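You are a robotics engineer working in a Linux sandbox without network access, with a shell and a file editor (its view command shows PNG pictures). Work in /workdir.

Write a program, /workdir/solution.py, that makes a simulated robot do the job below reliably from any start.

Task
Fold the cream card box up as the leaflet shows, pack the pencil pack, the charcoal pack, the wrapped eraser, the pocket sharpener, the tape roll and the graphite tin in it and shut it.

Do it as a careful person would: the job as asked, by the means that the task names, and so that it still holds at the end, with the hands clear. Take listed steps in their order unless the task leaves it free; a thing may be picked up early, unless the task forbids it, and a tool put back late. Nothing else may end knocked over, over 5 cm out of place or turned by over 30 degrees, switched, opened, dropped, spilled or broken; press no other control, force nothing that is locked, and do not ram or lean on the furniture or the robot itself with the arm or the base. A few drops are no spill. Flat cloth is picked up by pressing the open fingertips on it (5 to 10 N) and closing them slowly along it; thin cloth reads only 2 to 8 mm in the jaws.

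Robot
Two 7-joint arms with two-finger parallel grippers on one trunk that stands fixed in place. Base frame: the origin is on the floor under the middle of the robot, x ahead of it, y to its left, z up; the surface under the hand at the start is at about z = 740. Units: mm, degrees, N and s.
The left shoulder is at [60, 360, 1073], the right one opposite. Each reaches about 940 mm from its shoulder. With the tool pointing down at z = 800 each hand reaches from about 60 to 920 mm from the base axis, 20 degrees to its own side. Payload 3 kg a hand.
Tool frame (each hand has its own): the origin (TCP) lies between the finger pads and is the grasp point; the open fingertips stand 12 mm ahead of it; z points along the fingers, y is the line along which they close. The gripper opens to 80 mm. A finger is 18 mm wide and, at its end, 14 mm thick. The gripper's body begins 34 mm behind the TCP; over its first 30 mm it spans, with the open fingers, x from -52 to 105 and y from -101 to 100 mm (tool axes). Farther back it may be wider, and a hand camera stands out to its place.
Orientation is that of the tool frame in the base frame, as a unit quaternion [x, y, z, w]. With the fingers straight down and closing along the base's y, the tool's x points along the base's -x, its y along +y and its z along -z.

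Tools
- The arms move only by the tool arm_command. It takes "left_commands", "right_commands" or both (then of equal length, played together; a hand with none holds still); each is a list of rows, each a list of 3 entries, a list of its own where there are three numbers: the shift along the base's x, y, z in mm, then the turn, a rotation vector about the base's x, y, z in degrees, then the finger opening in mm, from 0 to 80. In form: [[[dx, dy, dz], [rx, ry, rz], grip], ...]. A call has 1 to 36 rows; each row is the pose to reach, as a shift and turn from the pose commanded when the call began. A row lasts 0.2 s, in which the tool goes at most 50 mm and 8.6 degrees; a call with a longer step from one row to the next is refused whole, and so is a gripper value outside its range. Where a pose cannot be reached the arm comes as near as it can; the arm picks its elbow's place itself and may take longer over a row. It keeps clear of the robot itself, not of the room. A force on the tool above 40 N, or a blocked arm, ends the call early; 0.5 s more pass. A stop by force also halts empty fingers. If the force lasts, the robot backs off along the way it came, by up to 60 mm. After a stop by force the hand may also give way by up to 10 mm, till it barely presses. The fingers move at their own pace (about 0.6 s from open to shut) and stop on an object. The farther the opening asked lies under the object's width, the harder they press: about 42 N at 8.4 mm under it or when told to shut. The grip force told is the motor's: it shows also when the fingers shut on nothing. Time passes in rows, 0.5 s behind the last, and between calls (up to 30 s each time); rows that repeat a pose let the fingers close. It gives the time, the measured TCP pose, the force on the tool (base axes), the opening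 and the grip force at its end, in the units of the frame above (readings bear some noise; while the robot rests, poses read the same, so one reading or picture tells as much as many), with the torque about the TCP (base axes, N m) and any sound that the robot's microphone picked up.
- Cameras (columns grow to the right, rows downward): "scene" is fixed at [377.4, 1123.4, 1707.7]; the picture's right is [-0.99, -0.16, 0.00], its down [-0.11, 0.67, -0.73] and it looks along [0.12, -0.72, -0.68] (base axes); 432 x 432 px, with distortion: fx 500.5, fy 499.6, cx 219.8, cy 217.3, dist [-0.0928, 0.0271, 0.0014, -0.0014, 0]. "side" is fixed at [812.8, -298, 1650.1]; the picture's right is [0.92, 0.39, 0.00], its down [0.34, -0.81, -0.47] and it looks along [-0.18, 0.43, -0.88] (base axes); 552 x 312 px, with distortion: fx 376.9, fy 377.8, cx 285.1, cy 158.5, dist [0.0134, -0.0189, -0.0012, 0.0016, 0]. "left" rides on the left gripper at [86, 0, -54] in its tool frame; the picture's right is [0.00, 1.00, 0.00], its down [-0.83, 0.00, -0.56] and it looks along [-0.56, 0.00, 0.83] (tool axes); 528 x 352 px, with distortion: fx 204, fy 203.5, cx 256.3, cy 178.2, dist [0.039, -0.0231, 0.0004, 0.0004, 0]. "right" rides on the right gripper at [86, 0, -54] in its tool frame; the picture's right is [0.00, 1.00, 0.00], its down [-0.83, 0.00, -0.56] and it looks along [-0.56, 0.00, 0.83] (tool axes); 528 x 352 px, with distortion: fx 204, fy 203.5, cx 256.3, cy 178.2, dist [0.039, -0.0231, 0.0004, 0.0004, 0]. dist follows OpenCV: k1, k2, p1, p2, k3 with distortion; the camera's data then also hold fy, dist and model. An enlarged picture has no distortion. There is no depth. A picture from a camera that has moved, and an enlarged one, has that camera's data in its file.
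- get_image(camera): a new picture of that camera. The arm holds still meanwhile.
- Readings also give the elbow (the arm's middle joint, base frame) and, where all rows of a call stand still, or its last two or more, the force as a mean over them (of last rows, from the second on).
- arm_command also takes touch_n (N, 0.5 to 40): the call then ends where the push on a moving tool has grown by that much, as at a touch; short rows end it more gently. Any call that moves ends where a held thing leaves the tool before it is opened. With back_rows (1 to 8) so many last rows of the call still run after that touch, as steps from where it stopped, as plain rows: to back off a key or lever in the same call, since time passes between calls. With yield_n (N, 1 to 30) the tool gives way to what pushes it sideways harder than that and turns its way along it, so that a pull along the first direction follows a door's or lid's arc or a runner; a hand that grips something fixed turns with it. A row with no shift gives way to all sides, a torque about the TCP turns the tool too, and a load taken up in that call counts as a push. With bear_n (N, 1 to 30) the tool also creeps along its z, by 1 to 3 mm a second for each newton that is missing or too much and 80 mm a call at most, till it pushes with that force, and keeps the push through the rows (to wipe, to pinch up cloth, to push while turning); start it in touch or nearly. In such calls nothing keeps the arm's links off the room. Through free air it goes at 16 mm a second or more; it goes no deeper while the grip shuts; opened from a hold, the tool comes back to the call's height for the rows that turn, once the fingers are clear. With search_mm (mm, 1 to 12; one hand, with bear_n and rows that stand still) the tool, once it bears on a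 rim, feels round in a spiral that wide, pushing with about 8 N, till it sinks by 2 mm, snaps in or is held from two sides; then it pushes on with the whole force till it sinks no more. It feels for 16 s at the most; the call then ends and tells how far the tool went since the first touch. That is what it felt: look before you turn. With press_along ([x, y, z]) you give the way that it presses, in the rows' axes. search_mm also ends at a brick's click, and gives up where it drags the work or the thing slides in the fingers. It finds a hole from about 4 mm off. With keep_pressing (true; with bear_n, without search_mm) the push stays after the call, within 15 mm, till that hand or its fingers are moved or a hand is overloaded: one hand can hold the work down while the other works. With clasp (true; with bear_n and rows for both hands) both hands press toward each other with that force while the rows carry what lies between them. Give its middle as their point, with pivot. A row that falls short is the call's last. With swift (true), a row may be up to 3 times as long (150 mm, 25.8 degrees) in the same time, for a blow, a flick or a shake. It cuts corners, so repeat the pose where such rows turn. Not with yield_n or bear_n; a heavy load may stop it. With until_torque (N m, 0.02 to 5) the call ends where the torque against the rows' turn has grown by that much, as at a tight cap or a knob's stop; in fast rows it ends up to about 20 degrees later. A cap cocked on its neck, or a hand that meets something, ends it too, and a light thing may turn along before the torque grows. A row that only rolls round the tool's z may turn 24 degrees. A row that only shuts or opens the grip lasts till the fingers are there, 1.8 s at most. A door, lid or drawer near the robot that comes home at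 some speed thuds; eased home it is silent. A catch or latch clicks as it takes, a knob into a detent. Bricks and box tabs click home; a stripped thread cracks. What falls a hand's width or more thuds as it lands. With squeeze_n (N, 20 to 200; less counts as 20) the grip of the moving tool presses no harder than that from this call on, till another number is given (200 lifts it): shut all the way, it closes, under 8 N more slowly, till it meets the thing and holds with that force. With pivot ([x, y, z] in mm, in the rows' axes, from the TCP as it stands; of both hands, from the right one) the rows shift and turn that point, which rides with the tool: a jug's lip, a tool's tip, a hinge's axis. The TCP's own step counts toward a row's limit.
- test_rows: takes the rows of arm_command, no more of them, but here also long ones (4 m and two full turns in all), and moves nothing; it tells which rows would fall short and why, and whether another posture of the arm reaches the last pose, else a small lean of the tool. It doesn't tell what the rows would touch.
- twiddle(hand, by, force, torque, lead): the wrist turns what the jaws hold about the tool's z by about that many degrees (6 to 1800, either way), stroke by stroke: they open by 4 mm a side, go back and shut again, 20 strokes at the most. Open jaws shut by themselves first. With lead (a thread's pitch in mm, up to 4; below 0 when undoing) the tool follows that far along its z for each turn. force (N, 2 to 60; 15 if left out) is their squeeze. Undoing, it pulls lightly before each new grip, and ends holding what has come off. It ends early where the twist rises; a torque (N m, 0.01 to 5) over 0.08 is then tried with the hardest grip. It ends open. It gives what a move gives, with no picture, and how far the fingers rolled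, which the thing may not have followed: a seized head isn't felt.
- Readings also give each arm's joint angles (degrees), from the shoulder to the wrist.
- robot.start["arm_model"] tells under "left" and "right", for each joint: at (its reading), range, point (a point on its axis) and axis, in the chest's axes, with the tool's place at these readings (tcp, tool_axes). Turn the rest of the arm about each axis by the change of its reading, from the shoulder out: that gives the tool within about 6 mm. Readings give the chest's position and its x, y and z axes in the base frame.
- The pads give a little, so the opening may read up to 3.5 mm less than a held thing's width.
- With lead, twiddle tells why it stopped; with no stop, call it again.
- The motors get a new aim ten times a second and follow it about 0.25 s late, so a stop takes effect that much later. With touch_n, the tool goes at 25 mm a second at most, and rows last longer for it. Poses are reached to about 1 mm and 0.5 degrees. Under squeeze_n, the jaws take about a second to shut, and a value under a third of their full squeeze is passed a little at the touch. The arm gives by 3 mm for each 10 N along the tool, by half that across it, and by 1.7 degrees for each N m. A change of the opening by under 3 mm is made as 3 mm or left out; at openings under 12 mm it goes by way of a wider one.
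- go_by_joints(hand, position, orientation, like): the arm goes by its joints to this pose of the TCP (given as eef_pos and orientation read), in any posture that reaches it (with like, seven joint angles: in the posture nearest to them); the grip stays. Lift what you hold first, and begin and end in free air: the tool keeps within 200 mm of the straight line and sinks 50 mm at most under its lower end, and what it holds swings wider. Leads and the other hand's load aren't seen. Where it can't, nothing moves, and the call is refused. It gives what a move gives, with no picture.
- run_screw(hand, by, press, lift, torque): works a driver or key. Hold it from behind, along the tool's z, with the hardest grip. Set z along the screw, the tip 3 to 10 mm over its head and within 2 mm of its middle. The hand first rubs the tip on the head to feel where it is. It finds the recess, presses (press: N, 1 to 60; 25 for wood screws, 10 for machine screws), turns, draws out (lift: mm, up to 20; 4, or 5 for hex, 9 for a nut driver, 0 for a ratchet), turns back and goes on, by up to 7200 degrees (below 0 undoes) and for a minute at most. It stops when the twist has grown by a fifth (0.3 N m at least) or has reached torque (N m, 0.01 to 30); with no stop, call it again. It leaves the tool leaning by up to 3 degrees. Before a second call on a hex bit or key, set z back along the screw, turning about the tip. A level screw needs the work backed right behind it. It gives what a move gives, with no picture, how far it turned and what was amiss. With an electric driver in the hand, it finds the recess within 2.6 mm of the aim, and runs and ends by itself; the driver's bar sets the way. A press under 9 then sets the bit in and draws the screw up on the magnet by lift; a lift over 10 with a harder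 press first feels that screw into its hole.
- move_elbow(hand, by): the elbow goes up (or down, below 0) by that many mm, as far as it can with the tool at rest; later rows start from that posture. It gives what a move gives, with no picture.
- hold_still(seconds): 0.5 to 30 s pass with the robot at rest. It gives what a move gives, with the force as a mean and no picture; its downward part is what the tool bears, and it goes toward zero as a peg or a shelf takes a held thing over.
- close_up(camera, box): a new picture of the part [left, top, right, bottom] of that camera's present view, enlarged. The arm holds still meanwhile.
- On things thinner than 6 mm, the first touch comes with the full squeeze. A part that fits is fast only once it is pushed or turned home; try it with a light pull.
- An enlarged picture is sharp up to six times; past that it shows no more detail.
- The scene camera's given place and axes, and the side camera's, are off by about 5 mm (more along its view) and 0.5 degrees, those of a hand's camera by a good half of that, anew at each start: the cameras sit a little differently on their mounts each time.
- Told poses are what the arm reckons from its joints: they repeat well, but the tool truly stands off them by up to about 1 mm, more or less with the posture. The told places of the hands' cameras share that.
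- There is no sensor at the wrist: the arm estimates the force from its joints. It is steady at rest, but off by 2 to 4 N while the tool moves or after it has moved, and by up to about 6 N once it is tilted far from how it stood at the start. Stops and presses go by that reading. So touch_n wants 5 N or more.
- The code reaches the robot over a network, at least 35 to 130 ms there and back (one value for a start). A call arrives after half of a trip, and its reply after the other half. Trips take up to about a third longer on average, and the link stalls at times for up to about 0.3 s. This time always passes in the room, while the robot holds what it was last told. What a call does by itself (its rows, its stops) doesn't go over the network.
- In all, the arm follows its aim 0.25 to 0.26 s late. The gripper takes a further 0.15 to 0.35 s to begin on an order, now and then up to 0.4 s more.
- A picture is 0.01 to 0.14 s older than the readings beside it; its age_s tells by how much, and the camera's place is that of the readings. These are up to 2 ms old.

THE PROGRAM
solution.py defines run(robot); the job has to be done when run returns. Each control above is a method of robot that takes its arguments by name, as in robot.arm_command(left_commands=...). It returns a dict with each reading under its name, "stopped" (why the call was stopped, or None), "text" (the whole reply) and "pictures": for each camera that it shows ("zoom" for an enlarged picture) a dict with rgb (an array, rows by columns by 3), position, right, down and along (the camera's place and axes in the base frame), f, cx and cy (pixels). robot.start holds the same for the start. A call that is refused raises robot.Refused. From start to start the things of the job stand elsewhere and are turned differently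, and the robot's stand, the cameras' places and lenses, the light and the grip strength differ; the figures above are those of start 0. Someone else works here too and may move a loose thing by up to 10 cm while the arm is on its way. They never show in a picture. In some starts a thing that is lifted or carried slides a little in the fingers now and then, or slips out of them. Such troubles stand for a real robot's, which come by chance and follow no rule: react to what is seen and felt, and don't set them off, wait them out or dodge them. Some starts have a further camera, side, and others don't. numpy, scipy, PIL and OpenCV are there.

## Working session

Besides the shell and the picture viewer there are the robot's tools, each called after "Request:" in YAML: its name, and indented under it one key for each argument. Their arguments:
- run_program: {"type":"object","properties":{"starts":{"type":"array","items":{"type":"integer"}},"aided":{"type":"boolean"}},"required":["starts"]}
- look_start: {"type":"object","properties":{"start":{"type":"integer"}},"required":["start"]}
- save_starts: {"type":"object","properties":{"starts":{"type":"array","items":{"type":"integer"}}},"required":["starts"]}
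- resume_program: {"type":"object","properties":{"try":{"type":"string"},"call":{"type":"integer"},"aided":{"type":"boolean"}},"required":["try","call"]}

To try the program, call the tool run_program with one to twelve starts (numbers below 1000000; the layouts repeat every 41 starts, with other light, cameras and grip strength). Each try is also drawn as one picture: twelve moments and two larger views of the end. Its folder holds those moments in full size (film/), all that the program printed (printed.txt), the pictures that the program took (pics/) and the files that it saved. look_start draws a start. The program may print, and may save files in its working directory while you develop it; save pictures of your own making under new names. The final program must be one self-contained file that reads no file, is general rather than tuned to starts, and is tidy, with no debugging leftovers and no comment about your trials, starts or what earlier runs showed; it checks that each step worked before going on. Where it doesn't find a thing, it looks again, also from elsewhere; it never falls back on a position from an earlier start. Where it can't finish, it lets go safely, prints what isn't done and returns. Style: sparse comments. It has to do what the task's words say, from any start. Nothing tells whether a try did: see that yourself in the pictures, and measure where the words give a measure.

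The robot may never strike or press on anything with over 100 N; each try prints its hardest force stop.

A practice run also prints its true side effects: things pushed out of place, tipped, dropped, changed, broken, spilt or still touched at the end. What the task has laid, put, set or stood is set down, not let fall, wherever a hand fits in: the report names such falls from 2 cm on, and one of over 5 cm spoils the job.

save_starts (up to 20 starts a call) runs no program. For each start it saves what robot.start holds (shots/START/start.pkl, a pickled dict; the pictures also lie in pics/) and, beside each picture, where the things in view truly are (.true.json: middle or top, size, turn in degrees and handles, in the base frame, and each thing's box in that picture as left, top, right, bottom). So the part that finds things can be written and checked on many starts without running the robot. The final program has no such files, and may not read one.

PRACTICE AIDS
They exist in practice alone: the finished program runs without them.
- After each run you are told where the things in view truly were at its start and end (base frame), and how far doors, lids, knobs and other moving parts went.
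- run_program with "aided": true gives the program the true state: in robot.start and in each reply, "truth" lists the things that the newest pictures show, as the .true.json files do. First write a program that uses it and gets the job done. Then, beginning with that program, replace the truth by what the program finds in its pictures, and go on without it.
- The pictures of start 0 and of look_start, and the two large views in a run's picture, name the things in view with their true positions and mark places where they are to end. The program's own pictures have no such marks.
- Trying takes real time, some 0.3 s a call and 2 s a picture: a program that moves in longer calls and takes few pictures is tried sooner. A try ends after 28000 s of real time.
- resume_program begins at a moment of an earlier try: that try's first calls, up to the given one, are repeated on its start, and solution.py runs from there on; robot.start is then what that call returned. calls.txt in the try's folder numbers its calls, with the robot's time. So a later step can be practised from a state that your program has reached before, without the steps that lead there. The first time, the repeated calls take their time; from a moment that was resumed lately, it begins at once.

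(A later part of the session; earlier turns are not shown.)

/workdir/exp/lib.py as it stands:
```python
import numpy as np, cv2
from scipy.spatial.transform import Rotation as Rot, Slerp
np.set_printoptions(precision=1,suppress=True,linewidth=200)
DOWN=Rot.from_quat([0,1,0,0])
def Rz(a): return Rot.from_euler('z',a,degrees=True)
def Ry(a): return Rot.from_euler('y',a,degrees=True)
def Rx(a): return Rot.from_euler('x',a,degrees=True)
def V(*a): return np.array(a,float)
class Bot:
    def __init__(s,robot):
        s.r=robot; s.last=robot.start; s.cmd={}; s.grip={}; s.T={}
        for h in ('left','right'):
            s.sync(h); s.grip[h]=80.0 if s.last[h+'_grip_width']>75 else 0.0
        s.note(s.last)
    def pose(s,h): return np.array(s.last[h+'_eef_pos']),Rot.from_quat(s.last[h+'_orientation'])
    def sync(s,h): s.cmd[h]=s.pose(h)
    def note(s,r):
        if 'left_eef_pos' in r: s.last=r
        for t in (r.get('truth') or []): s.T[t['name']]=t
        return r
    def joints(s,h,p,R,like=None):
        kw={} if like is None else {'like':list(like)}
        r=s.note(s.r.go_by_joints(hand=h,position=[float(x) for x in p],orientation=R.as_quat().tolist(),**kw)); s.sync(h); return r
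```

Request:
run_program:
  starts: [2]
  aided: true

```text
start 2: the program ran to its end; ended at 10 s after 9 calls; force stops 0; side effects: none; picture: runs/006_start2/film.png
truly, at the start (base frame, mm): cream card box middle [540.0, 159.0, 741.0], turned -94.0 degrees; pencil pack middle [459.0, -186.0, 753.0], turned 105.0 degrees; cream card box inside top [542.0, 159.0, 743.0], turned -94.0 degrees; charcoal pack middle [521.0, -179.0, 753.0], turned 105.0 degrees; wrapped eraser middle [590.0, -200.0, 753.0], turned 105.0 degrees; pocket sharpener middle [565.0, -108.0, 755.0], turned 105.0 degrees; tape roll middle [652.0, -184.0, 754.0], turned 105.0 degrees; graphite tin middle [627.0, -91.0, 754.0], turned 105.0 degrees; cream card box back wall middle [640.0, 152.0, 741.0], turned to -0.0 degrees (shut 90.0, open 0.0); goods tray middle [551.0, -161.0, 746.0], turned 105.0 degrees; cream card box lid middle [735.0, 147.0, 741.0], turned to 0.0 degrees (shut 90.0, open 0.0); cream card box left back ear middle [647.0, 277.0, 741.0], turned to 0.0 degrees (shut 90.0, open 0.0); cream card box right back ear middle [632.0, 28.0, 741.0], turned to 0.0 degrees (shut 90.0, open 0.0); cream card box left side middle [548.0, 284.0, 741.0], turned to 0.0 degrees (shut 90.0, open 0.0); cream card box right side middle [532.0, 34.0, 741.0], turned to 0.0 degrees (shut 90.0, open 0.0); cream card box left lid wing middle [745.0, 261.0, 741.0], turned to 0.0 degrees (shut 90.0, open 0.0)
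truly, at the end (base frame, mm): cream card box middle [540.0, 159.0, 741.0], turned -94.0 degrees; pencil pack middle [459.0, -186.0, 753.0], turned 105.0 degrees; cream card box inside top [542.0, 159.0, 743.0], turned -94.0 degrees; charcoal pack middle [521.0, -179.0, 753.0], turned 105.0 degrees; wrapped eraser middle [590.0, -200.0, 753.0], turned 105.0 degrees; pocket sharpener middle [565.0, -108.0, 755.0], turned 105.0 degrees; tape roll middle [652.0, -184.0, 754.0], turned 105.0 degrees; graphite tin middle [627.0, -91.0, 754.0], turned 105.0 degrees; cream card box right side middle [532.0, 34.0, 741.0], turned to 0.0 degrees (shut 90.0, open 0.0); cream card box back wall middle [640.0, 152.0, 741.0], turned to -0.0 degrees (shut 90.0, open 0.0); cream card box right back ear middle [632.0, 28.0, 741.0], turned to 0.0 degrees (shut 90.0, open 0.0); cream card box front wall middle [440.0, 165.0, 741.0], turned to -0.0 degrees (shut 90.0, open 0.0); cream card box right front ear middle [430.0, 40.0, 741.0], turned to -0.0 degrees (shut 90.0, open 0.0); cream card box wall top middle [413.0, 166.0, 741.0], turned to -0.0 degrees (shut 90.0, open 0.0); cream card box inner wall middle [387.0, 168.0, 741.0], turned to -0.0 degrees (shut 90.0, open 0.0); cream card box left side middle [548.0, 284.0, 741.0], turned to 0.0 degrees (shut 90.0, open 0.0)
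truly, parts that move: cream card box back wall turns from 90 (shut) to 0 (open) degrees: -0 at the start, -0 to -0 on the way, -0 at the end; cream card box lid turns from 90 (shut) to 0 (open) degrees: 0 at the start, 0 to 0 on the way, 0 at the end; cream card box left back ear turns from 90 (shut) to 0 (open) degrees: 0 at the start, 0 to 0 on the way, 0 at the end; cream card box right back ear turns from 90 (shut) to 0 (open) degrees: 0 at the start, 0 to 0 on the way, 0 at the end; cream card box left side turns from 90 (shut) to 0 (open) degrees: 0 at the start, 0 to 0 on the way, 0 at the end; cream card box right side turns from 90 (shut) to 0 (open) degrees: 0 at the start, 0 to 0 on the way, 0 at the end; cream card box left lid wing turns from 90 (shut) to 0 (open) degrees: 0 at the start, 0 to 0 on the way, 0 at the end; cream card box front wall turns from 90 (shut) to 0 (open) degrees: -0 at the start, -0 to -0 on the way, -0 at the end
: [459.0, -186.0, 753.0], 'size': [135.0, 28.0, 17.0], 'yaw': 105.0, 'tilt': 0, 'foot_top_z': [745.0, 762.0]}, {'name': 'cream card box inside', 'top': [542.0, 159.0, 743.0], 'size': [176.0, 116.0], 'yaw': -94.0}, {'name': 'charcoal pack', 'centre': [521.0, -179.0, 753.0], 'size': [100.0, 26.0, 17.0], 'yaw': 105.0, 'tilt': 0, 'foot_top_z': [745.0, 762.0]}, {'name': 'wrapped eraser', 'centre': [590.0, -200.0, 753.0], 'size': [46.0, 24.0, 16.0], 'yaw': 105.0, 'tilt': 0, 'foot_top_z': [745.0, 761.0]}, {'name': 'pocket sharpener', 'centre': [565.0, -108.0, 755.0], 'size': [40.0, 28.0, 20.0], 'yaw': 105.0, 'tilt': 0, 'foot_top_z': [745.0, 765.0]}, {'name': 'tape roll', 'centre': [652.0, -184.0, 754.0], 'size': [46.0, 44.0, 18.0], 'yaw': 105.0, 'tilt': 0, 'foot_top_z': [745.0, 763.0]}, {'name': 'graphite tin', 'centre': [627.0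, -91.0, 754.0], 'size': [40.0, 40.0, 19.0], 'yaw': 105.0, 'tilt': 0, 'foot_top_z': [745.0, 764.0]}, {'name': 'cream card box right side', 'centre': [532.0, 34.0, 741.0], 'moves': 'turns', 'axis': [-1.0, 0.06, 0.0], 'pivot': [534.0, 57.0, 741.0], 'now': 0.0, 'shut_open': [90.0, 0.0]}, {'name': 'cream card box back wall', 'centre': [640.0, 152.0, 741.0], 'moves': 'turns', 'axis': [-0.06, -1.0, 0.0], 'pivot': [617.0, 154.0, 741.0], 'now': -0.0, 'shut_open': [90.0, 0.0]}, {'name': 'cream card box right back ear', 'centre': [632.0, 28.0, 741.0], 'handles': [[652.0, 31.0, 741.0]], 'moves': 'turns', 'axis': [-0.06, -1.0, 0.0], 'pivot': [605.0, 29.0, 741.0], 'now': 0.0, 'shut_open': [90.0, 0.0]}, {'name': 'goods tray', 'centre': [551.0, -161.0, 746.0], 'size': [230.0, 280.0, 12.0], 'yaw': 105.0, 'tilt': 0, 'foot_top_z': [740.0, 752.0]}, {'name': 'cream card box front wall', 'centre': [440.0, 165.0, 741.0], 'moves': 'turns', 'axis': [0.06, 1.0, 0.0], 'pivot': [464.0, 163.0, 741.0], 'now': -0.0, 'shut_open': [90.0, 0.0]}, {'name': 'cream card box right front ear', 'centre': [430.0, 40.0, 741.0], 'handles': [[408.0, 46.0, 741.0]], 'moves': 'turns', 'axis': [0.06, 1.0, 0.0], 'pivot': [459.0, 38.0, 741.0], 'now': -0.0, 'shut_open': [90.0, 0.0]}, {'name': 'cream card box wall top', 'centre': [413.0, 166.0, 741.0], 'moves': 'turns', 'axis': [0.06, 1.0, 0.0], 'pivot': [417.0, 166.0, 741.0], 'now': -0.0, 'shut_open': [90.0, 0.0]}, {'name': 'cream card box inner wall', 'centre': [387.0, 168.0, 741.0], 'handles': [[372.0, 169.0, 741.0]], 'moves': 'turns', 'axis': [0.06, 1.0, 0.0], 'pivot': [410.0, 167.0, 741.0], 'now': -0.0, 'shut_open': [90.0, 0.0]}]
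taken
```

```bash
cd /workdir; cut -c1-420 runs/006_start2/printed.txt | head -5; cat runs/006_start2/calls.txt; cat > mont.py <<'E'
import cv2,numpy as np,glob,sys
def mont(fs,cols,w,out='/tmp/m.png',label=True):
    ims=[]
    for f in fs:
        im=cv2.imread(f); h=int(w*im.shape[0]/im.shape[1]); im=cv2.resize(im,(w,h),interpolation=cv2.INTER_CUBIC if w>im.shape[1] else cv2.INTER_AREA)
        if label: cv2.putText(im,f.split('/')[-1][:-4],(4,16),0,0.5,(0,0,255),1,cv2.LINE_AA)
        ims.append(im)
    rows=[]
    for i in range(0,len(ims),cols):
        r=ims[i:i+cols]; H=max(x.shape[0] for x in r); row=np.zeros((H,w*cols,3),np.uint8)
        for j,x in enumerate(r): row[:x.shape[0],j*w:(j+1)*w]=x
        rows.append(row)
    cv2.imwrite(out,np.vstack(rows))
if __name__=='__main__':
    mont(sys.argv[3:],int(sys.argv[1]),int(sys.argv[2]))
E
python3 mont.py 2 800 runs/006_start2/pics/*zoom.png
```

```text
<class 'list'>
dict_keys(['stopped', 'text', 'time_s', 'left_eef_pos', 'left_orientation', 'left_wrist_force', 'left_mean force', 'left_torque', 'left_grip_width', 'left_grasp_force', 'left_joint angles', 'left_elbow', 'right_eef_pos', 'right_orientation', 'right_wrist_force', 'right_mean force', 'right_torque', 'right_grip_width', 'right_grasp_force', 'right_joint angles', 'right_elbow', "left joints allow a turn about the tool's 
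left_eef_pos: [549.5, 99.9, 1000.1]
left_orientation: [0.0, 1.0, 0.0, 0.001]
left_wrist_force: [1.2, 0.2, -0.1]
1 1.1 s go_by_joints
2 3.1 s arm_command
3 6.3 s go_by_joints
4 6.4 s get_image
5 6.5 s close_up
6 6.6 s close_up
7 10.1 s go_by_joints
8 10.2 s close_up
9 10.2 s close_up
```

View /tmp/m.png

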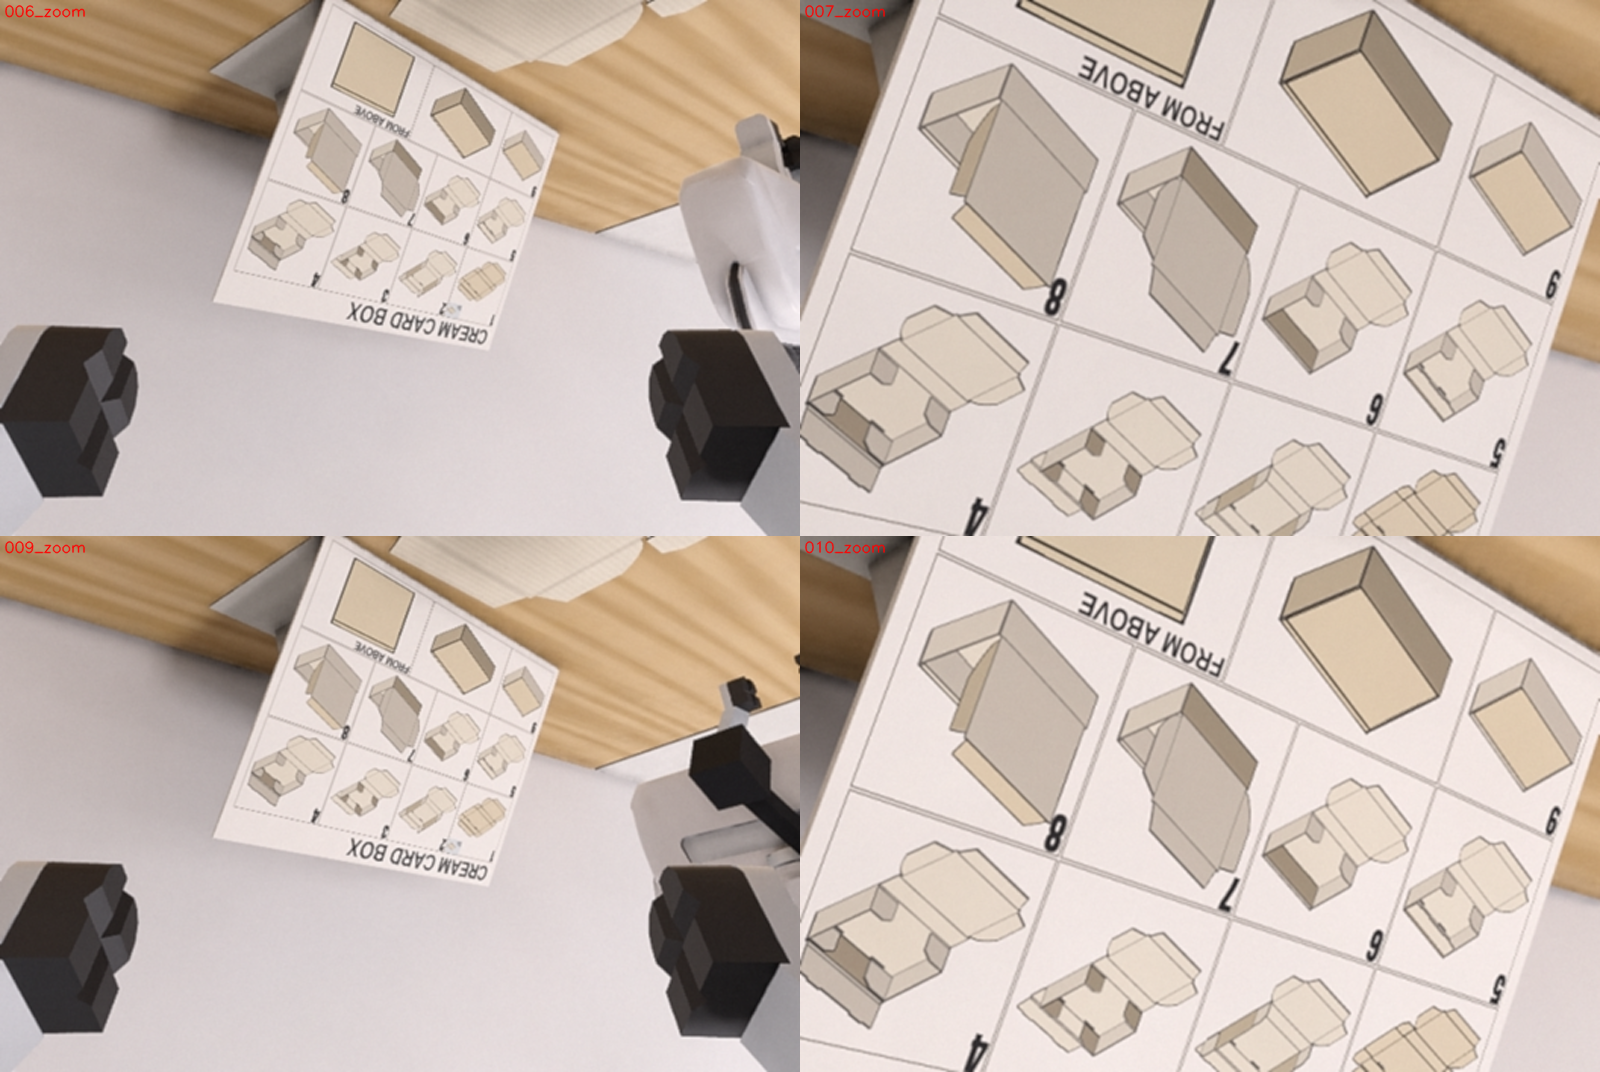

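```bash
cd /workdir; cut -c1-300 runs/006_start2/printed.txt | tail -22;  sed -n 2p runs/006_start2/printed.txt | cut -c400-1200; cat runs/006_start2/pics/005_right.json
```

```text
left_eef_pos: [549.5, 99.9, 1000.1]
left_orientation: [0.0, 1.0, 0.0, 0.001]
left_wrist_force: [1.2, 0.2, -0.1]
left_mean force: [1.33, 0.26, -0.1]
left_torque: [0.0, 0.03, 0.13]
left_grip_width: 30.3
left_grasp_force: 0.0
left_joint angles: [21.0, 5.7, 7.1, 122.5, -1.0, 51.8, 28.7]
left_elbow: [162.1, 310.1, 1378.8]
right_eef_pos: [454.3, -260.7, 987.7]
right_orientation: [-0.001, 1.0, 0.0, -0.001]
right_wrist_force: [0.3, 0.2, 0.1]
right_mean force: [0.28, 0.15, 0.07]
right_torque: [-0.04, 0.08, 0.05]
right_grip_width: 79.9
right_grasp_force: 0.2
right_joint angles: [7.7, -17.6, 6.6, 151.0, 2.7, 46.7, 12.0]
right_elbow: [41.1, -353.2, 1398.9]
left joints allow a turn about the tool's z of: [240.0, -90.0]
chest position: [0.1, 0.0, 1073.0]
chest axes: [[1.0, 0.0, 0.0], [0.0, 1.0, 0.0], [0.0, 0.0, 1.0]] [{'name': 'cream card box', 'centre': [540.0, 159.0, 741.0], 'size': [203.0, 153.0, 3.0], 'yaw': -94.0, 'tilt': 0, 'foot_top_z': [740.0, 743.0]}, {'name': 'pencil pack', 'centre': [459.0, -186.0, 753.0], 'size': [135.0, 28.0, 17.0], 'ya
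taken
urn about the tool's z of", 'chest position', 'chest axes', 'truth', 'pictures']) dict_keys([]) time_s: 3.1
{"position": [421.8, -298.6, 1160.9], "right": [-0.6351, 0.7707, 0.0527], "down": [0.3846, 0.2563, 0.8868], "along": [0.67, 0.5834, -0.4592], "f": 204.0, "cx": 256.3, "cy": 178.2, "fy": 203.5, "dist": [0.039, -0.0231, 0.0004, 0.0004, 0], "model": "radial", "age_s": 0.037}
```

```bash
cd /workdir; cat > exp/e1.py <<'E'
def run(robot):
    b=Bot(robot)
    b.joints('left',V(550,0,1000),DOWN)
    r=robot.arm_command(left_commands=[[[0,0,0],[0,0,0],30]]*4)
    def look(cam,target,up):
        al=(target-cam)/np.linalg.norm(target-cam); rt=np.cross(al,up); rt/=np.linalg.norm(rt); dn=np.cross(al,rt)
        C=np.array([rt,dn,al]).T; Ct=np.array([[0,1,0],[-.8279,0,-.5608],[-.5608,0,.8279]]).T
        R=Rot.from_matrix(C@Ct.T); return cam-R.apply([86,0,-54]),R
    p,R=look(V(550,-330,1000),V(550,0,1000),V(0,0,-1))
    print(p,R.as_matrix())
    r=b.joints('right',p,R); print(r['stopped'],r['text'][:200],r['right_eef_pos'],r['right_joint angles'])
    robot.close_up(camera='right',box=[256-120,178-40,256+120,178+120])
    robot.close_up(camera='right',box=[256-45,178-15,256+45,178+45])
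    r=b.joints('left',V(550,0,1000),Rz(90)*DOWN); print(r['stopped'],r['left_eef_pos'],r['left_orientation'])
    robot.close_up(camera='right',box=[256-120,178-40,256+120,178+120])
    robot.close_up(camera='right',box=[256-45,178-15,256+45,178+45])
E
cat exp/lib.py exp/e1.py > solution.py
```

```text
(no output)
```

Request:
run_program:
  starts: [2]
  aided: true

```text
start 2: the program ran to its end; ended at 9 s after 8 calls; force stops 0; side effects: none; picture: runs/007_start2/film.png
truly, at the start (base frame, mm): cream card box middle [540.0, 159.0, 741.0], turned -94.0 degrees; pencil pack middle [459.0, -186.0, 753.0], turned 105.0 degrees; cream card box inside top [542.0, 159.0, 743.0], turned -94.0 degrees; charcoal pack middle [521.0, -179.0, 753.0], turned 105.0 degrees; wrapped eraser middle [590.0, -200.0, 753.0], turned 105.0 degrees; pocket sharpener middle [565.0, -108.0, 755.0], turned 105.0 degrees; tape roll middle [652.0, -184.0, 754.0], turned 105.0 degrees; graphite tin middle [627.0, -91.0, 754.0], turned 105.0 degrees; cream card box back wall middle [640.0, 152.0, 741.0], turned to -0.0 degrees (shut 90.0, open 0.0); goods tray middle [551.0, -161.0, 746.0], turned 105.0 degrees; cream card box lid middle [735.0, 147.0, 741.0], turned to 0.0 degrees (shut 90.0, open 0.0); cream card box left back ear middle [647.0, 277.0, 741.0], turned to 0.0 degrees (shut 90.0, open 0.0); cream card box right back ear middle [632.0, 28.0, 741.0], turned to 0.0 degrees (shut 90.0, open 0.0); cream card box left side middle [548.0, 284.0, 741.0], turned to 0.0 degrees (shut 90.0, open 0.0); cream card box right side middle [532.0, 34.0, 741.0], turned to 0.0 degrees (shut 90.0, open 0.0); cream card box left lid wing middle [745.0, 261.0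, 741.0], turned to 0.0 degrees (shut 90.0, open 0.0)
truly, at the end (base frame, mm): cream card box middle [540.0, 159.0, 741.0], turned -94.0 degrees; pencil pack middle [459.0, -186.0, 753.0], turned 105.0 degrees; cream card box inside top [542.0, 159.0, 743.0], turned -94.0 degrees; charcoal pack middle [521.0, -179.0, 753.0], turned 105.0 degrees; wrapped eraser middle [590.0, -200.0, 753.0], turned 105.0 degrees; pocket sharpener middle [565.0, -108.0, 755.0], turned 105.0 degrees; tape roll middle [652.0, -184.0, 754.0], turned 105.0 degrees; graphite tin middle [627.0, -91.0, 754.0], turned 105.0 degrees; cream card box right side middle [532.0, 34.0, 741.0], turned to 0.0 degrees (shut 90.0, open 0.0); cream card box right back ear middle [632.0, 28.0, 741.0], turned to 0.0 degrees (shut 90.0, open 0.0); cream card box right front ear middle [430.0, 40.0, 741.0], turned to -0.0 degrees (shut 90.0, open 0.0); goods tray middle [551.0, -161.0, 746.0], turned 105.0 degrees; cream card box back wall middle [640.0, 152.0, 741.0], turned to -0.0 degrees (shut 90.0, open 0.0); cream card box right lid wing middle [731.0, 32.0, 741.0], turned to 0.0 degrees (shut 90.0, open 0.0); cream card box front wall middle [440.0, 165.0, 741.0], turned to -0.0 degrees (shut 90.0, open 0.0); cream card box wall top middle [413.0, 166.0, 741.0], turned to -0.0 degrees (shut 90.0, open 0.0)
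truly, parts that move: cream card box back wall turns from 90 (shut) to 0 (open) degrees: -0 at the start, -0 to -0 on the way, -0 at the end; cream card box lid turns from 90 (shut) to 0 (open) degrees: 0 at the start, 0 to 0 on the way, 0 at the end; cream card box left back ear turns from 90 (shut) to 0 (open) degrees: 0 at the start, 0 to 0 on the way, 0 at the end; cream card box right back ear turns from 90 (shut) to 0 (open) degrees: 0 at the start, 0 to 0 on the way, 0 at the end; cream card box left side turns from 90 (shut) to 0 (open) degrees: 0 at the start, 0 to 0 on the way, 0 at the end; cream card box right side turns from 90 (shut) to 0 (open) degrees: 0 at the start, 0 to 0 on the way, 0 at the end; cream card box left lid wing turns from 90 (shut) to 0 (open) degrees: 0 at the start, 0 to 0 on the way, 0 at the end; cream card box right front ear turns from 90 (shut) to 0 (open) degrees: -0 at the start, -0 to -0 on the way, -0 at the end
[ 550.  -237.1 1040.9] [[ 0.  -1.   0. ]
 [-0.6  0.   0.8]
 [-0.8 -0.  -0.6]]
stopped (right hand): the arm was blocked (forearm on something outside); the commanded pose is now the measured one time_s: 6.3
left_eef_pos: [549.9, -1.0, 1000.2]
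left_orientation: [-0.001, 1.0, 0.0, 0.0]
left_wrist_force: [0.4, 0.1, 1.6]
left_torque: [0.02, -0.03, 0.21]
left_grip_width: 30.3
left_grasp_force: 0.1 [497.4, -264.9, 1141.2] [38.9, -34.8, -28.8, 145.2, 0.9, 45.0, -28.4]
None [550.0, 0.2, 1000.1] [0.708, -0.706, 0.0, 0.0]
```

```bash
cd /workdir; python3 mont.py 2 800 runs/007_start2/pics/*zoom.png
```

```text
(no output)
```

View /tmp/m.png

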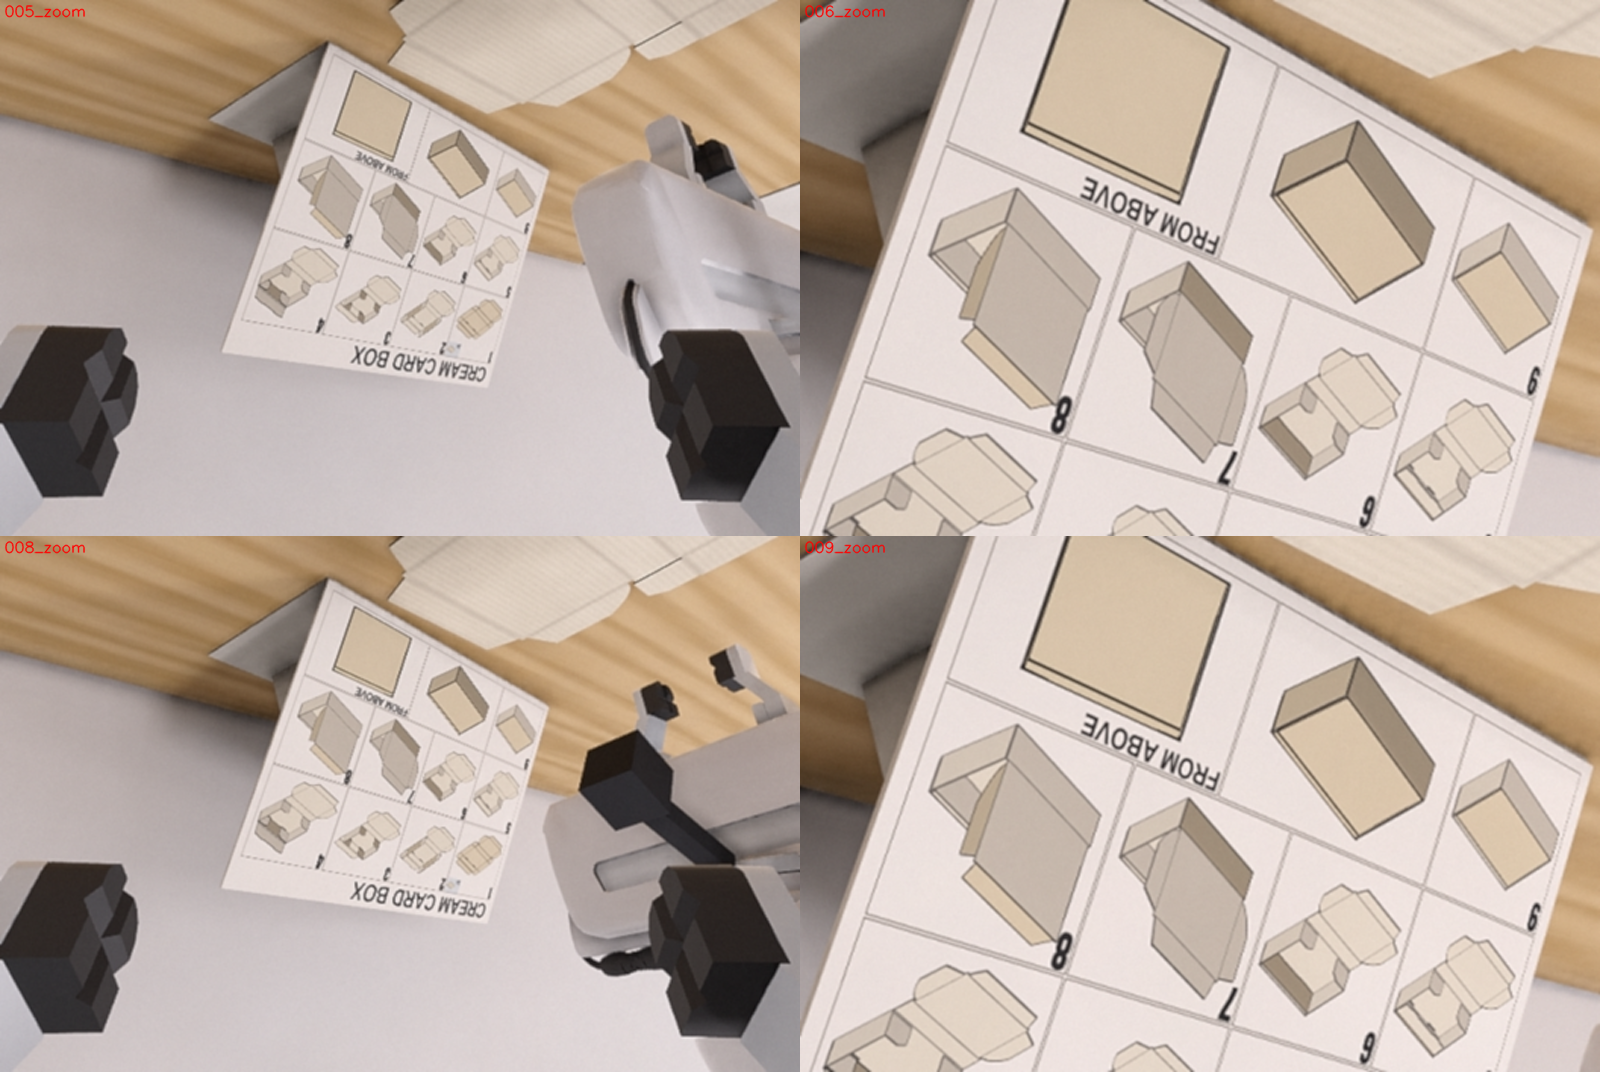

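```bash
cd /workdir; cat > exp/e1.py <<'E'
def run(robot):
    b=Bot(robot)
    b.joints('right',V(520,-130,1000),DOWN)
    r=robot.arm_command(right_commands=[[[0,0,0],[0,0,0],30]]*4)
    def look(cam,target,up):
        al=(target-cam)/np.linalg.norm(target-cam); rt=np.cross(al,up); rt/=np.linalg.norm(rt); dn=np.cross(al,rt)
        C=np.array([rt,dn,al]).T; Ct=np.array([[0,1,0],[-.8279,0,-.5608],[-.5608,0,.8279]]).T
        R=Rot.from_matrix(C@Ct.T); return cam-R.apply([86,0,-54]),R
    p,R=look(V(520,200,1000),V(520,-130,1000),V(0,0,-1))
    r=b.joints('left',p,R); print(r['stopped'],r['left_eef_pos'],r['left_joint angles'])
    robot.close_up(camera='left',box=[256-120,178-40,256+120,178+120])
    robot.close_up(camera='left',box=[256-45,178-15,256+45,178+45])
    r=b.joints('right',V(520,-130,1000),Rz(90)*DOWN); print(r['stopped'],r['right_eef_pos'],r['right_orientation'],r['right_grip_width'])
    robot.close_up(camera='left',box=[256-120,178-40,256+120,178+120])
    robot.close_up(camera='left',box=[256-45,178-15,256+45,178+45])
E
cat exp/lib.py exp/e1.py > solution.py
```

```text
(no output)
```

Request:
run_program:
  starts: [2]
  aided: true

```text
start 2: the program ran to its end; ended at 11 s after 8 calls; force stops 0; side effects: none; picture: runs/008_start2/film.png
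truly, at the start (base frame, mm): cream card box middle [540.0, 159.0, 741.0], turned -94.0 degrees; pencil pack middle [459.0, -186.0, 753.0], turned 105.0 degrees; cream card box inside top [542.0, 159.0, 743.0], turned -94.0 degrees; charcoal pack middle [521.0, -179.0, 753.0], turned 105.0 degrees; wrapped eraser middle [590.0, -200.0, 753.0], turned 105.0 degrees; pocket sharpener middle [565.0, -108.0, 755.0], turned 105.0 degrees; tape roll middle [652.0, -184.0, 754.0], turned 105.0 degrees; graphite tin middle [627.0, -91.0, 754.0], turned 105.0 degrees; cream card box back wall middle [640.0, 152.0, 741.0], turned to -0.0 degrees (shut 90.0, open 0.0); goods tray middle [551.0, -161.0, 746.0], turned 105.0 degrees; cream card box lid middle [735.0, 147.0, 741.0], turned to 0.0 degrees (shut 90.0, open 0.0); cream card box left back ear middle [647.0, 277.0, 741.0], turned to 0.0 degrees (shut 90.0, open 0.0); cream card box right back ear middle [632.0, 28.0, 741.0], turned to 0.0 degrees (shut 90.0, open 0.0); cream card box left side middle [548.0, 284.0, 741.0], turned to 0.0 degrees (shut 90.0, open 0.0); cream card box right side middle [532.0, 34.0, 741.0], turned to 0.0 degrees (shut 90.0, open 0.0); cream card box left lid wing middle [745.0, 261.0, 741.0], turned to 0.0 degrees (shut 90.0, open 0.0)
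truly, at the end (base frame, mm): cream card box middle [540.0, 159.0, 741.0], turned -94.0 degrees; pencil pack middle [459.0, -186.0, 753.0], turned 105.0 degrees; cream card box inside top [542.0, 159.0, 743.0], turned -94.0 degrees; charcoal pack middle [521.0, -179.0, 753.0], turned 105.0 degrees; wrapped eraser middle [590.0, -200.0, 753.0], turned 105.0 degrees; pocket sharpener middle [565.0, -108.0, 755.0], turned 105.0 degrees; tape roll middle [652.0, -184.0, 754.0], turned 105.0 degrees; graphite tin middle [627.0, -91.0, 754.0], turned 105.0 degrees; goods tray middle [551.0, -161.0, 746.0], turned 105.0 degrees; cream card box right side middle [532.0, 34.0, 741.0], turned to 0.0 degrees (shut 90.0, open 0.0); cream card box front wall middle [440.0, 165.0, 741.0], turned to -0.0 degrees (shut 90.0, open 0.0); cream card box right front ear middle [430.0, 40.0, 741.0], turned to -0.0 degrees (shut 90.0, open 0.0); cream card box wall top middle [413.0, 166.0, 741.0], turned to -0.0 degrees (shut 90.0, open 0.0); cream card box right back ear middle [632.0, 28.0, 741.0], turned to 0.0 degrees (shut 90.0, open 0.0); cream card box back wall middle [640.0, 152.0, 741.0], turned to -0.0 degrees (shut 90.0, open 0.0); cream card box inner wall middle [387.0, 168.0, 741.0], turned to -0.0 degrees (shut 90.0, open 0.0)
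truly, parts that move: cream card box back wall turns from 90 (shut) to 0 (open) degrees: -0 at the start, -0 to -0 on the way, -0 at the end; cream card box lid turns from 90 (shut) to 0 (open) degrees: 0 at the start, 0 to 0 on the way, 0 at the end; cream card box left back ear turns from 90 (shut) to 0 (open) degrees: 0 at the start, 0 to 0 on the way, 0 at the end; cream card box right back ear turns from 90 (shut) to 0 (open) degrees: 0 at the start, 0 to 0 on the way, 0 at the end; cream card box left side turns from 90 (shut) to 0 (open) degrees: 0 at the start, 0 to 0 on the way, 0 at the end; cream card box right side turns from 90 (shut) to 0 (open) degrees: 0 at the start, 0 to 0 on the way, 0 at the end; cream card box left lid wing turns from 90 (shut) to 0 (open) degrees: 0 at the start, 0 to 0 on the way, 0 at the end; cream card box front wall turns from 90 (shut) to 0 (open) degrees: -0 at the start, -0 to -0 on the way, -0 at the end
None [519.9, 107.2, 1041.3] [6.7, -3.9, 8.8, 136.2, 71.8, 57.6, -122.1]
None [519.9, -129.8, 1000.2] [0.708, -0.706, -0.002, -0.001] 30.3
```

```bash
cd /workdir; cat > /tmp/g.py <<'E'
import cv2,numpy as np,glob,json
fs=sorted(glob.glob('runs/008_start2/pics/*zoom.png'))
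out=[]
for k,f in enumerate(fs):
    im=cv2.imread(f); c=json.load(open(f[:-3]+'json'))
    ext=(-150,150,-180,20) if k%2==0 else (-60,60,-60,20)
    sc=800/(ext[1]-ext[0])
    u,v=np.meshgrid(np.arange(800)/sc+ext[0],np.arange(int((ext[3]-ext[2])*sc))/sc+ext[2])
    off=[0,0,0,9][k]
    P=np.stack([520+u,-130+off+0*u,1000-v],-1)-np.array(c['position'])
    z=P@c['along']; x=c['cx']+c['f']*(P@c['right'])/z; y=c['cy']+c['f']*(P@c['down'])/z
    o=cv2.remap(im,x.astype(np.float32),y.astype(np.float32),cv2.INTER_CUBIC)
    st=20 if k%2==0 else 10
    for a in range(-200,200,st):
        X=int((a-ext[0])*sc); Y=int((a-ext[2])*sc)
        cv2.line(o,(X,0),(X,o.shape[0]),(255,128,0),1); cv2.line(o,(0,Y),(800,Y),(255,128,0),1)
        cv2.putText(o,str(a),(X,12),0,.4,(0,0,255)); cv2.putText(o,str(a),(0,Y),0,.4,(0,0,255))
    out.append(o[:533])
cv2.imwrite('/tmp/m.png',np.vstack([np.hstack(out[:2]),np.hstack(out[2:])]))
E
python3 /tmp/g.py
```

```text
(no output)
```

View /tmp/m.png

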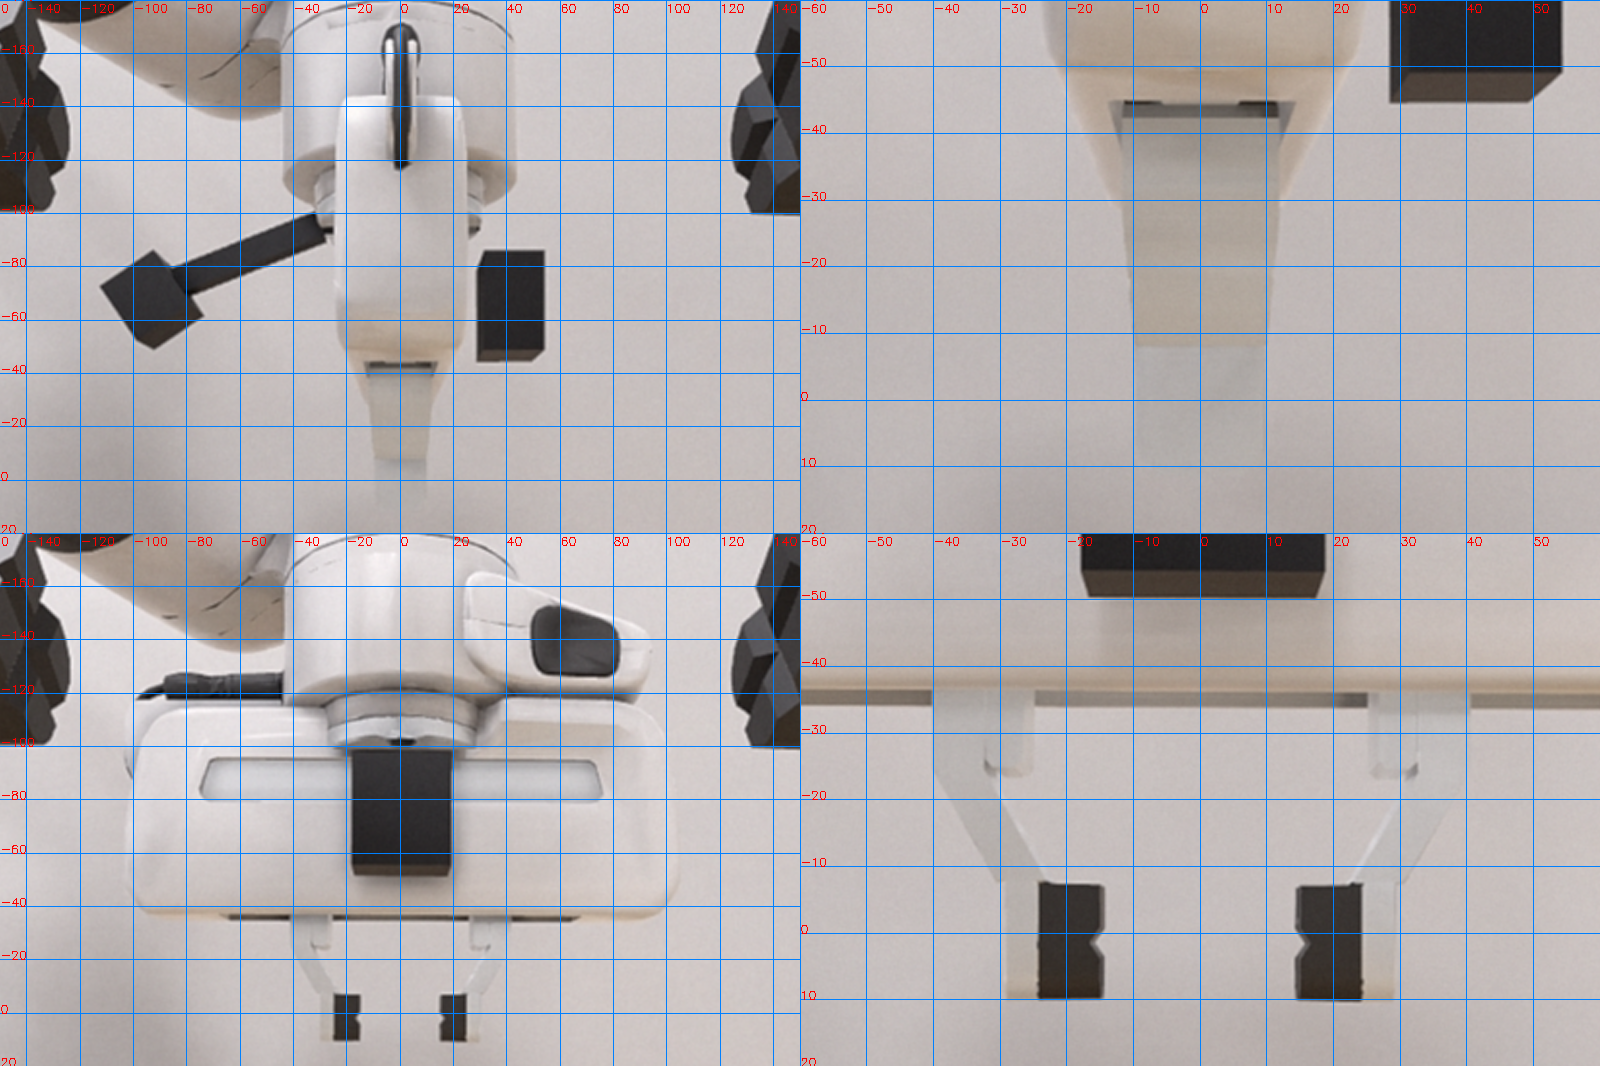

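```bash
cd /workdir
cat > exp/lib.py <<'E'
import numpy as np, cv2
from scipy.spatial.transform import Rotation as Rot, Slerp
np.set_printoptions(precision=1,suppress=True,linewidth=200)
DOWN=Rot.from_quat([0,1,0,0])
def Rz(a): return Rot.from_euler('z',a,degrees=True)
def Ry(a): return Rot.from_euler('y',a,degrees=True)
def Rx(a): return Rot.from_euler('x',a,degrees=True)
def V(*a): return np.array(a,float)
sin=lambda a: np.sin(np.radians(a)); cos=lambda a: np.cos(np.radians(a))
TIP=V(0,0,12)
LOG=open('log.txt','w')
def log(*a): print(*a,file=LOG,flush=True)
SHORT={'right side':'Rs','left side':'Ls','right front ear':'RF','left front ear':'LF','right back ear':'RB','left back ear':'LB','front wall':'fw','wall top':'wt','inner wall':'iw','back wall':'bw','lid':'lid','left lid wing':'Lw','right lid wing':'Rw','lid flap':'flap'}
class Bot:
    def __init__(s,robot):
        s.r=robot; s.last=robot.start; s.cmd={}; s.grip={}; s.T={}; s.n=0; s.now={}
        s.o=V(0,0,740); s.R=Rz(0)
        s.note(s.last)
        for h in ('left','right'):
            s.sync(h); s.grip[h]=float(np.clip(round(s.last[h+'_grip_width']),0,80))
            if s.grip[h]<4: s.grip[h]=0.0
    def pose(s,h): return np.array(s.last[h+'_eef_pos']),Rot.from_quat(s.last[h+'_orientation'])
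    def sync(s,h): s.cmd[h]=s.pose(h)
    def note(s,r):
        if 'left_eef_pos' in r: s.last=r
        s.now={}
        for t in (r.get('truth') or []):
            s.T[t['name']]=t
            if 'now' in t: s.now[SHORT[t['name'][15:]]]=t['now']
        return r
    def frame(s):
        t=s.T['cream card box']; s.o=V(t['centre'][0],t['centre'][1],740); s.R=Rz(t['yaw'])
    def W(s,p,R): return s.o+s.R.apply(p)-(s.R*R).apply(TIP), s.R*R
    def local(s,h,cmd=False):
        p,R=s.cmd[h] if cmd else s.pose(h)
        return s.R.inv().apply(p+R.apply(TIP)-s.o), s.R.inv()*R
    def F(s,h): return s.R.inv().apply(s.last.get(h+'_mean force') or s.last[h+'_wrist_force'])
    def st(s,tag=''):
        t=s.T['cream card box']; c=s.R.inv().apply(V(*t['centre'])-s.o)
        log(f"{s.n:3d} {tag:10s} L{s.local('left')[0]}{s.F('left')} R{s.local('right')[0]}{s.F('right')} box{c}{t['yaw']-s.R.as_euler('zyx',degrees=True)[0]:.0f}/{t['tilt']}",' '.join(f'{k}={v:.0f}' for k,v in s.now.items() if abs(v)>0.5))
    def pic(s,c,box=None):
        s.n+=1
        return s.note(s.r.get_image(camera=c) if box is None else s.r.close_up(camera=c,box=box))
    def joints(s,h,p,R,like=None):
        kw={} if like is None else {'like':list(like)}; s.n+=1
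        r=s.note(s.r.go_by_joints(hand=h,position=[float(x) for x in p],orientation=R.as_quat().tolist(),**kw)); s.sync(h)
        if r['stopped']: log('STOP',r['stopped'])
        return r
    def move(s,left=None,right=None,v=40,w=8,hold=0,**kw):
        """waypoints (tip position, rotation, grip) in the box frame"""
        paths={h:(p if isinstance(p,list) else [p]) for h,p in (('left',left),('right',right)) if p is not None}
        N=max(len(p) for p in paths.values()); rows={h:[] for h in paths}
        cur={h:(*s.local(h,True),s.grip[h]) for h in paths}
        for i in range(N):
            nxt={}
            for h,p in paths.items():
                q=p[min(i,len(p)-1)]; nxt[h]=(V(*q[0]) if q[0] is not None else cur[h][0],q[1] if len(q)>1 and q[1] is not None else cur[h][1],q[2] if len(q)>2 else cur[h][2])
            n=int(max(1,*[np.ceil(max(np.linalg.norm(nxt[h][0]-cur[h][0])/v,np.degrees((nxt[h][1]*cur[h][1].inv()).magnitude())/w)-1e-6) for h in paths]))
            for h in paths:
                rv=(nxt[h][1]*cur[h][1].inv()).as_rotvec()
                for k in range(1,n+1):
                    rows[h].append((*s.W(cur[h][0]+(nxt[h][0]-cur[h][0])*k/n,Rot.from_rotvec(rv*k/n)*cur[h][1]),nxt[h][2]))
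            cur=nxt
        for h in rows: rows[h]+= [rows[h][-1]]*hold
        M=len(next(iter(rows.values())))
        for i in range(0,M,36):
            a={}
            for h in rows:
                p0,R0=s.cmd[h]
                a[h+'_commands']=[[(p-p0).tolist(),(R*R0.inv()).as_rotvec(degrees=True).tolist(),float(g)] for p,R,g in rows[h][i:i+36]]
            s.n+=1; r=s.note(s.r.arm_command(**a,**kw))
            for h in rows:
                e=rows[h][i:i+36][-1]; s.cmd[h]=e[:2]; s.grip[h]=e[2]
            extra=[l for l in r['text'].split('\n') if not l.startswith(('time_s','left_','right_','chest','left joints','right joints'))]
            if extra: log('   >>',' | '.join(extra)[:400])
            if r['stopped']:
                for h in rows: s.sync(h)
                break
        return r
def tool(yaw,lean=0,roll=0):
    """tool pointing down, camera toward yaw; lean>0 moves the wrist to the camera side; roll about the camera direction"""
    return Rz(yaw)*Ry(lean)*Rx(roll)*Rz(180)*DOWN
E
cat > exp/e2.py <<'E'
def run(robot):
    b=Bot(robot); b.frame()
    b.move(left=((-165,0,150),tool(180),0),right=((50,0,150),tool(0),60)); b.st()
    b.pic('left'); b.st()
    b.move(left=((-165,0,10),),right=((50,0,12),)); b.st()
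    b.move(right=((50,0,-3),),v=3,hold=3); b.st('hold')
    b.move(left=((-165,0,-1),),v=3,hold=3); b.st('table')
    b.move(left=((-165,0,0.3),),v=3,hold=3); b.st('table')
    for x in (-160,-158,-157,-156,-155):
        b.move(left=((x,0,0.3),),v=3,hold=3); b.st('push')
    b.pic('left',[156,128,356,278])
    for a in (3,6,10,15,20,30,45,60,75,90):
        L=45; x=-101.5-L*cos(a)-9; z=max(0.3,min(L*sin(a),28))
        if z==28: x=-101.5-28/np.tan(np.radians(a))-9-1.5
        b.move(left=((x,0,z),),v=3,hold=3); b.st('a%d'%a)
    b.pic('left')
    b.move(left=((-165,0,28),),v=10,hold=3); b.st('rel')
    b.move(left=((-165,0,28),),v=10,hold=20); b.st('rel')
    b.pic('left')
E
cat exp/lib.py exp/e2.py > solution.py
```

```text
(no output)
```

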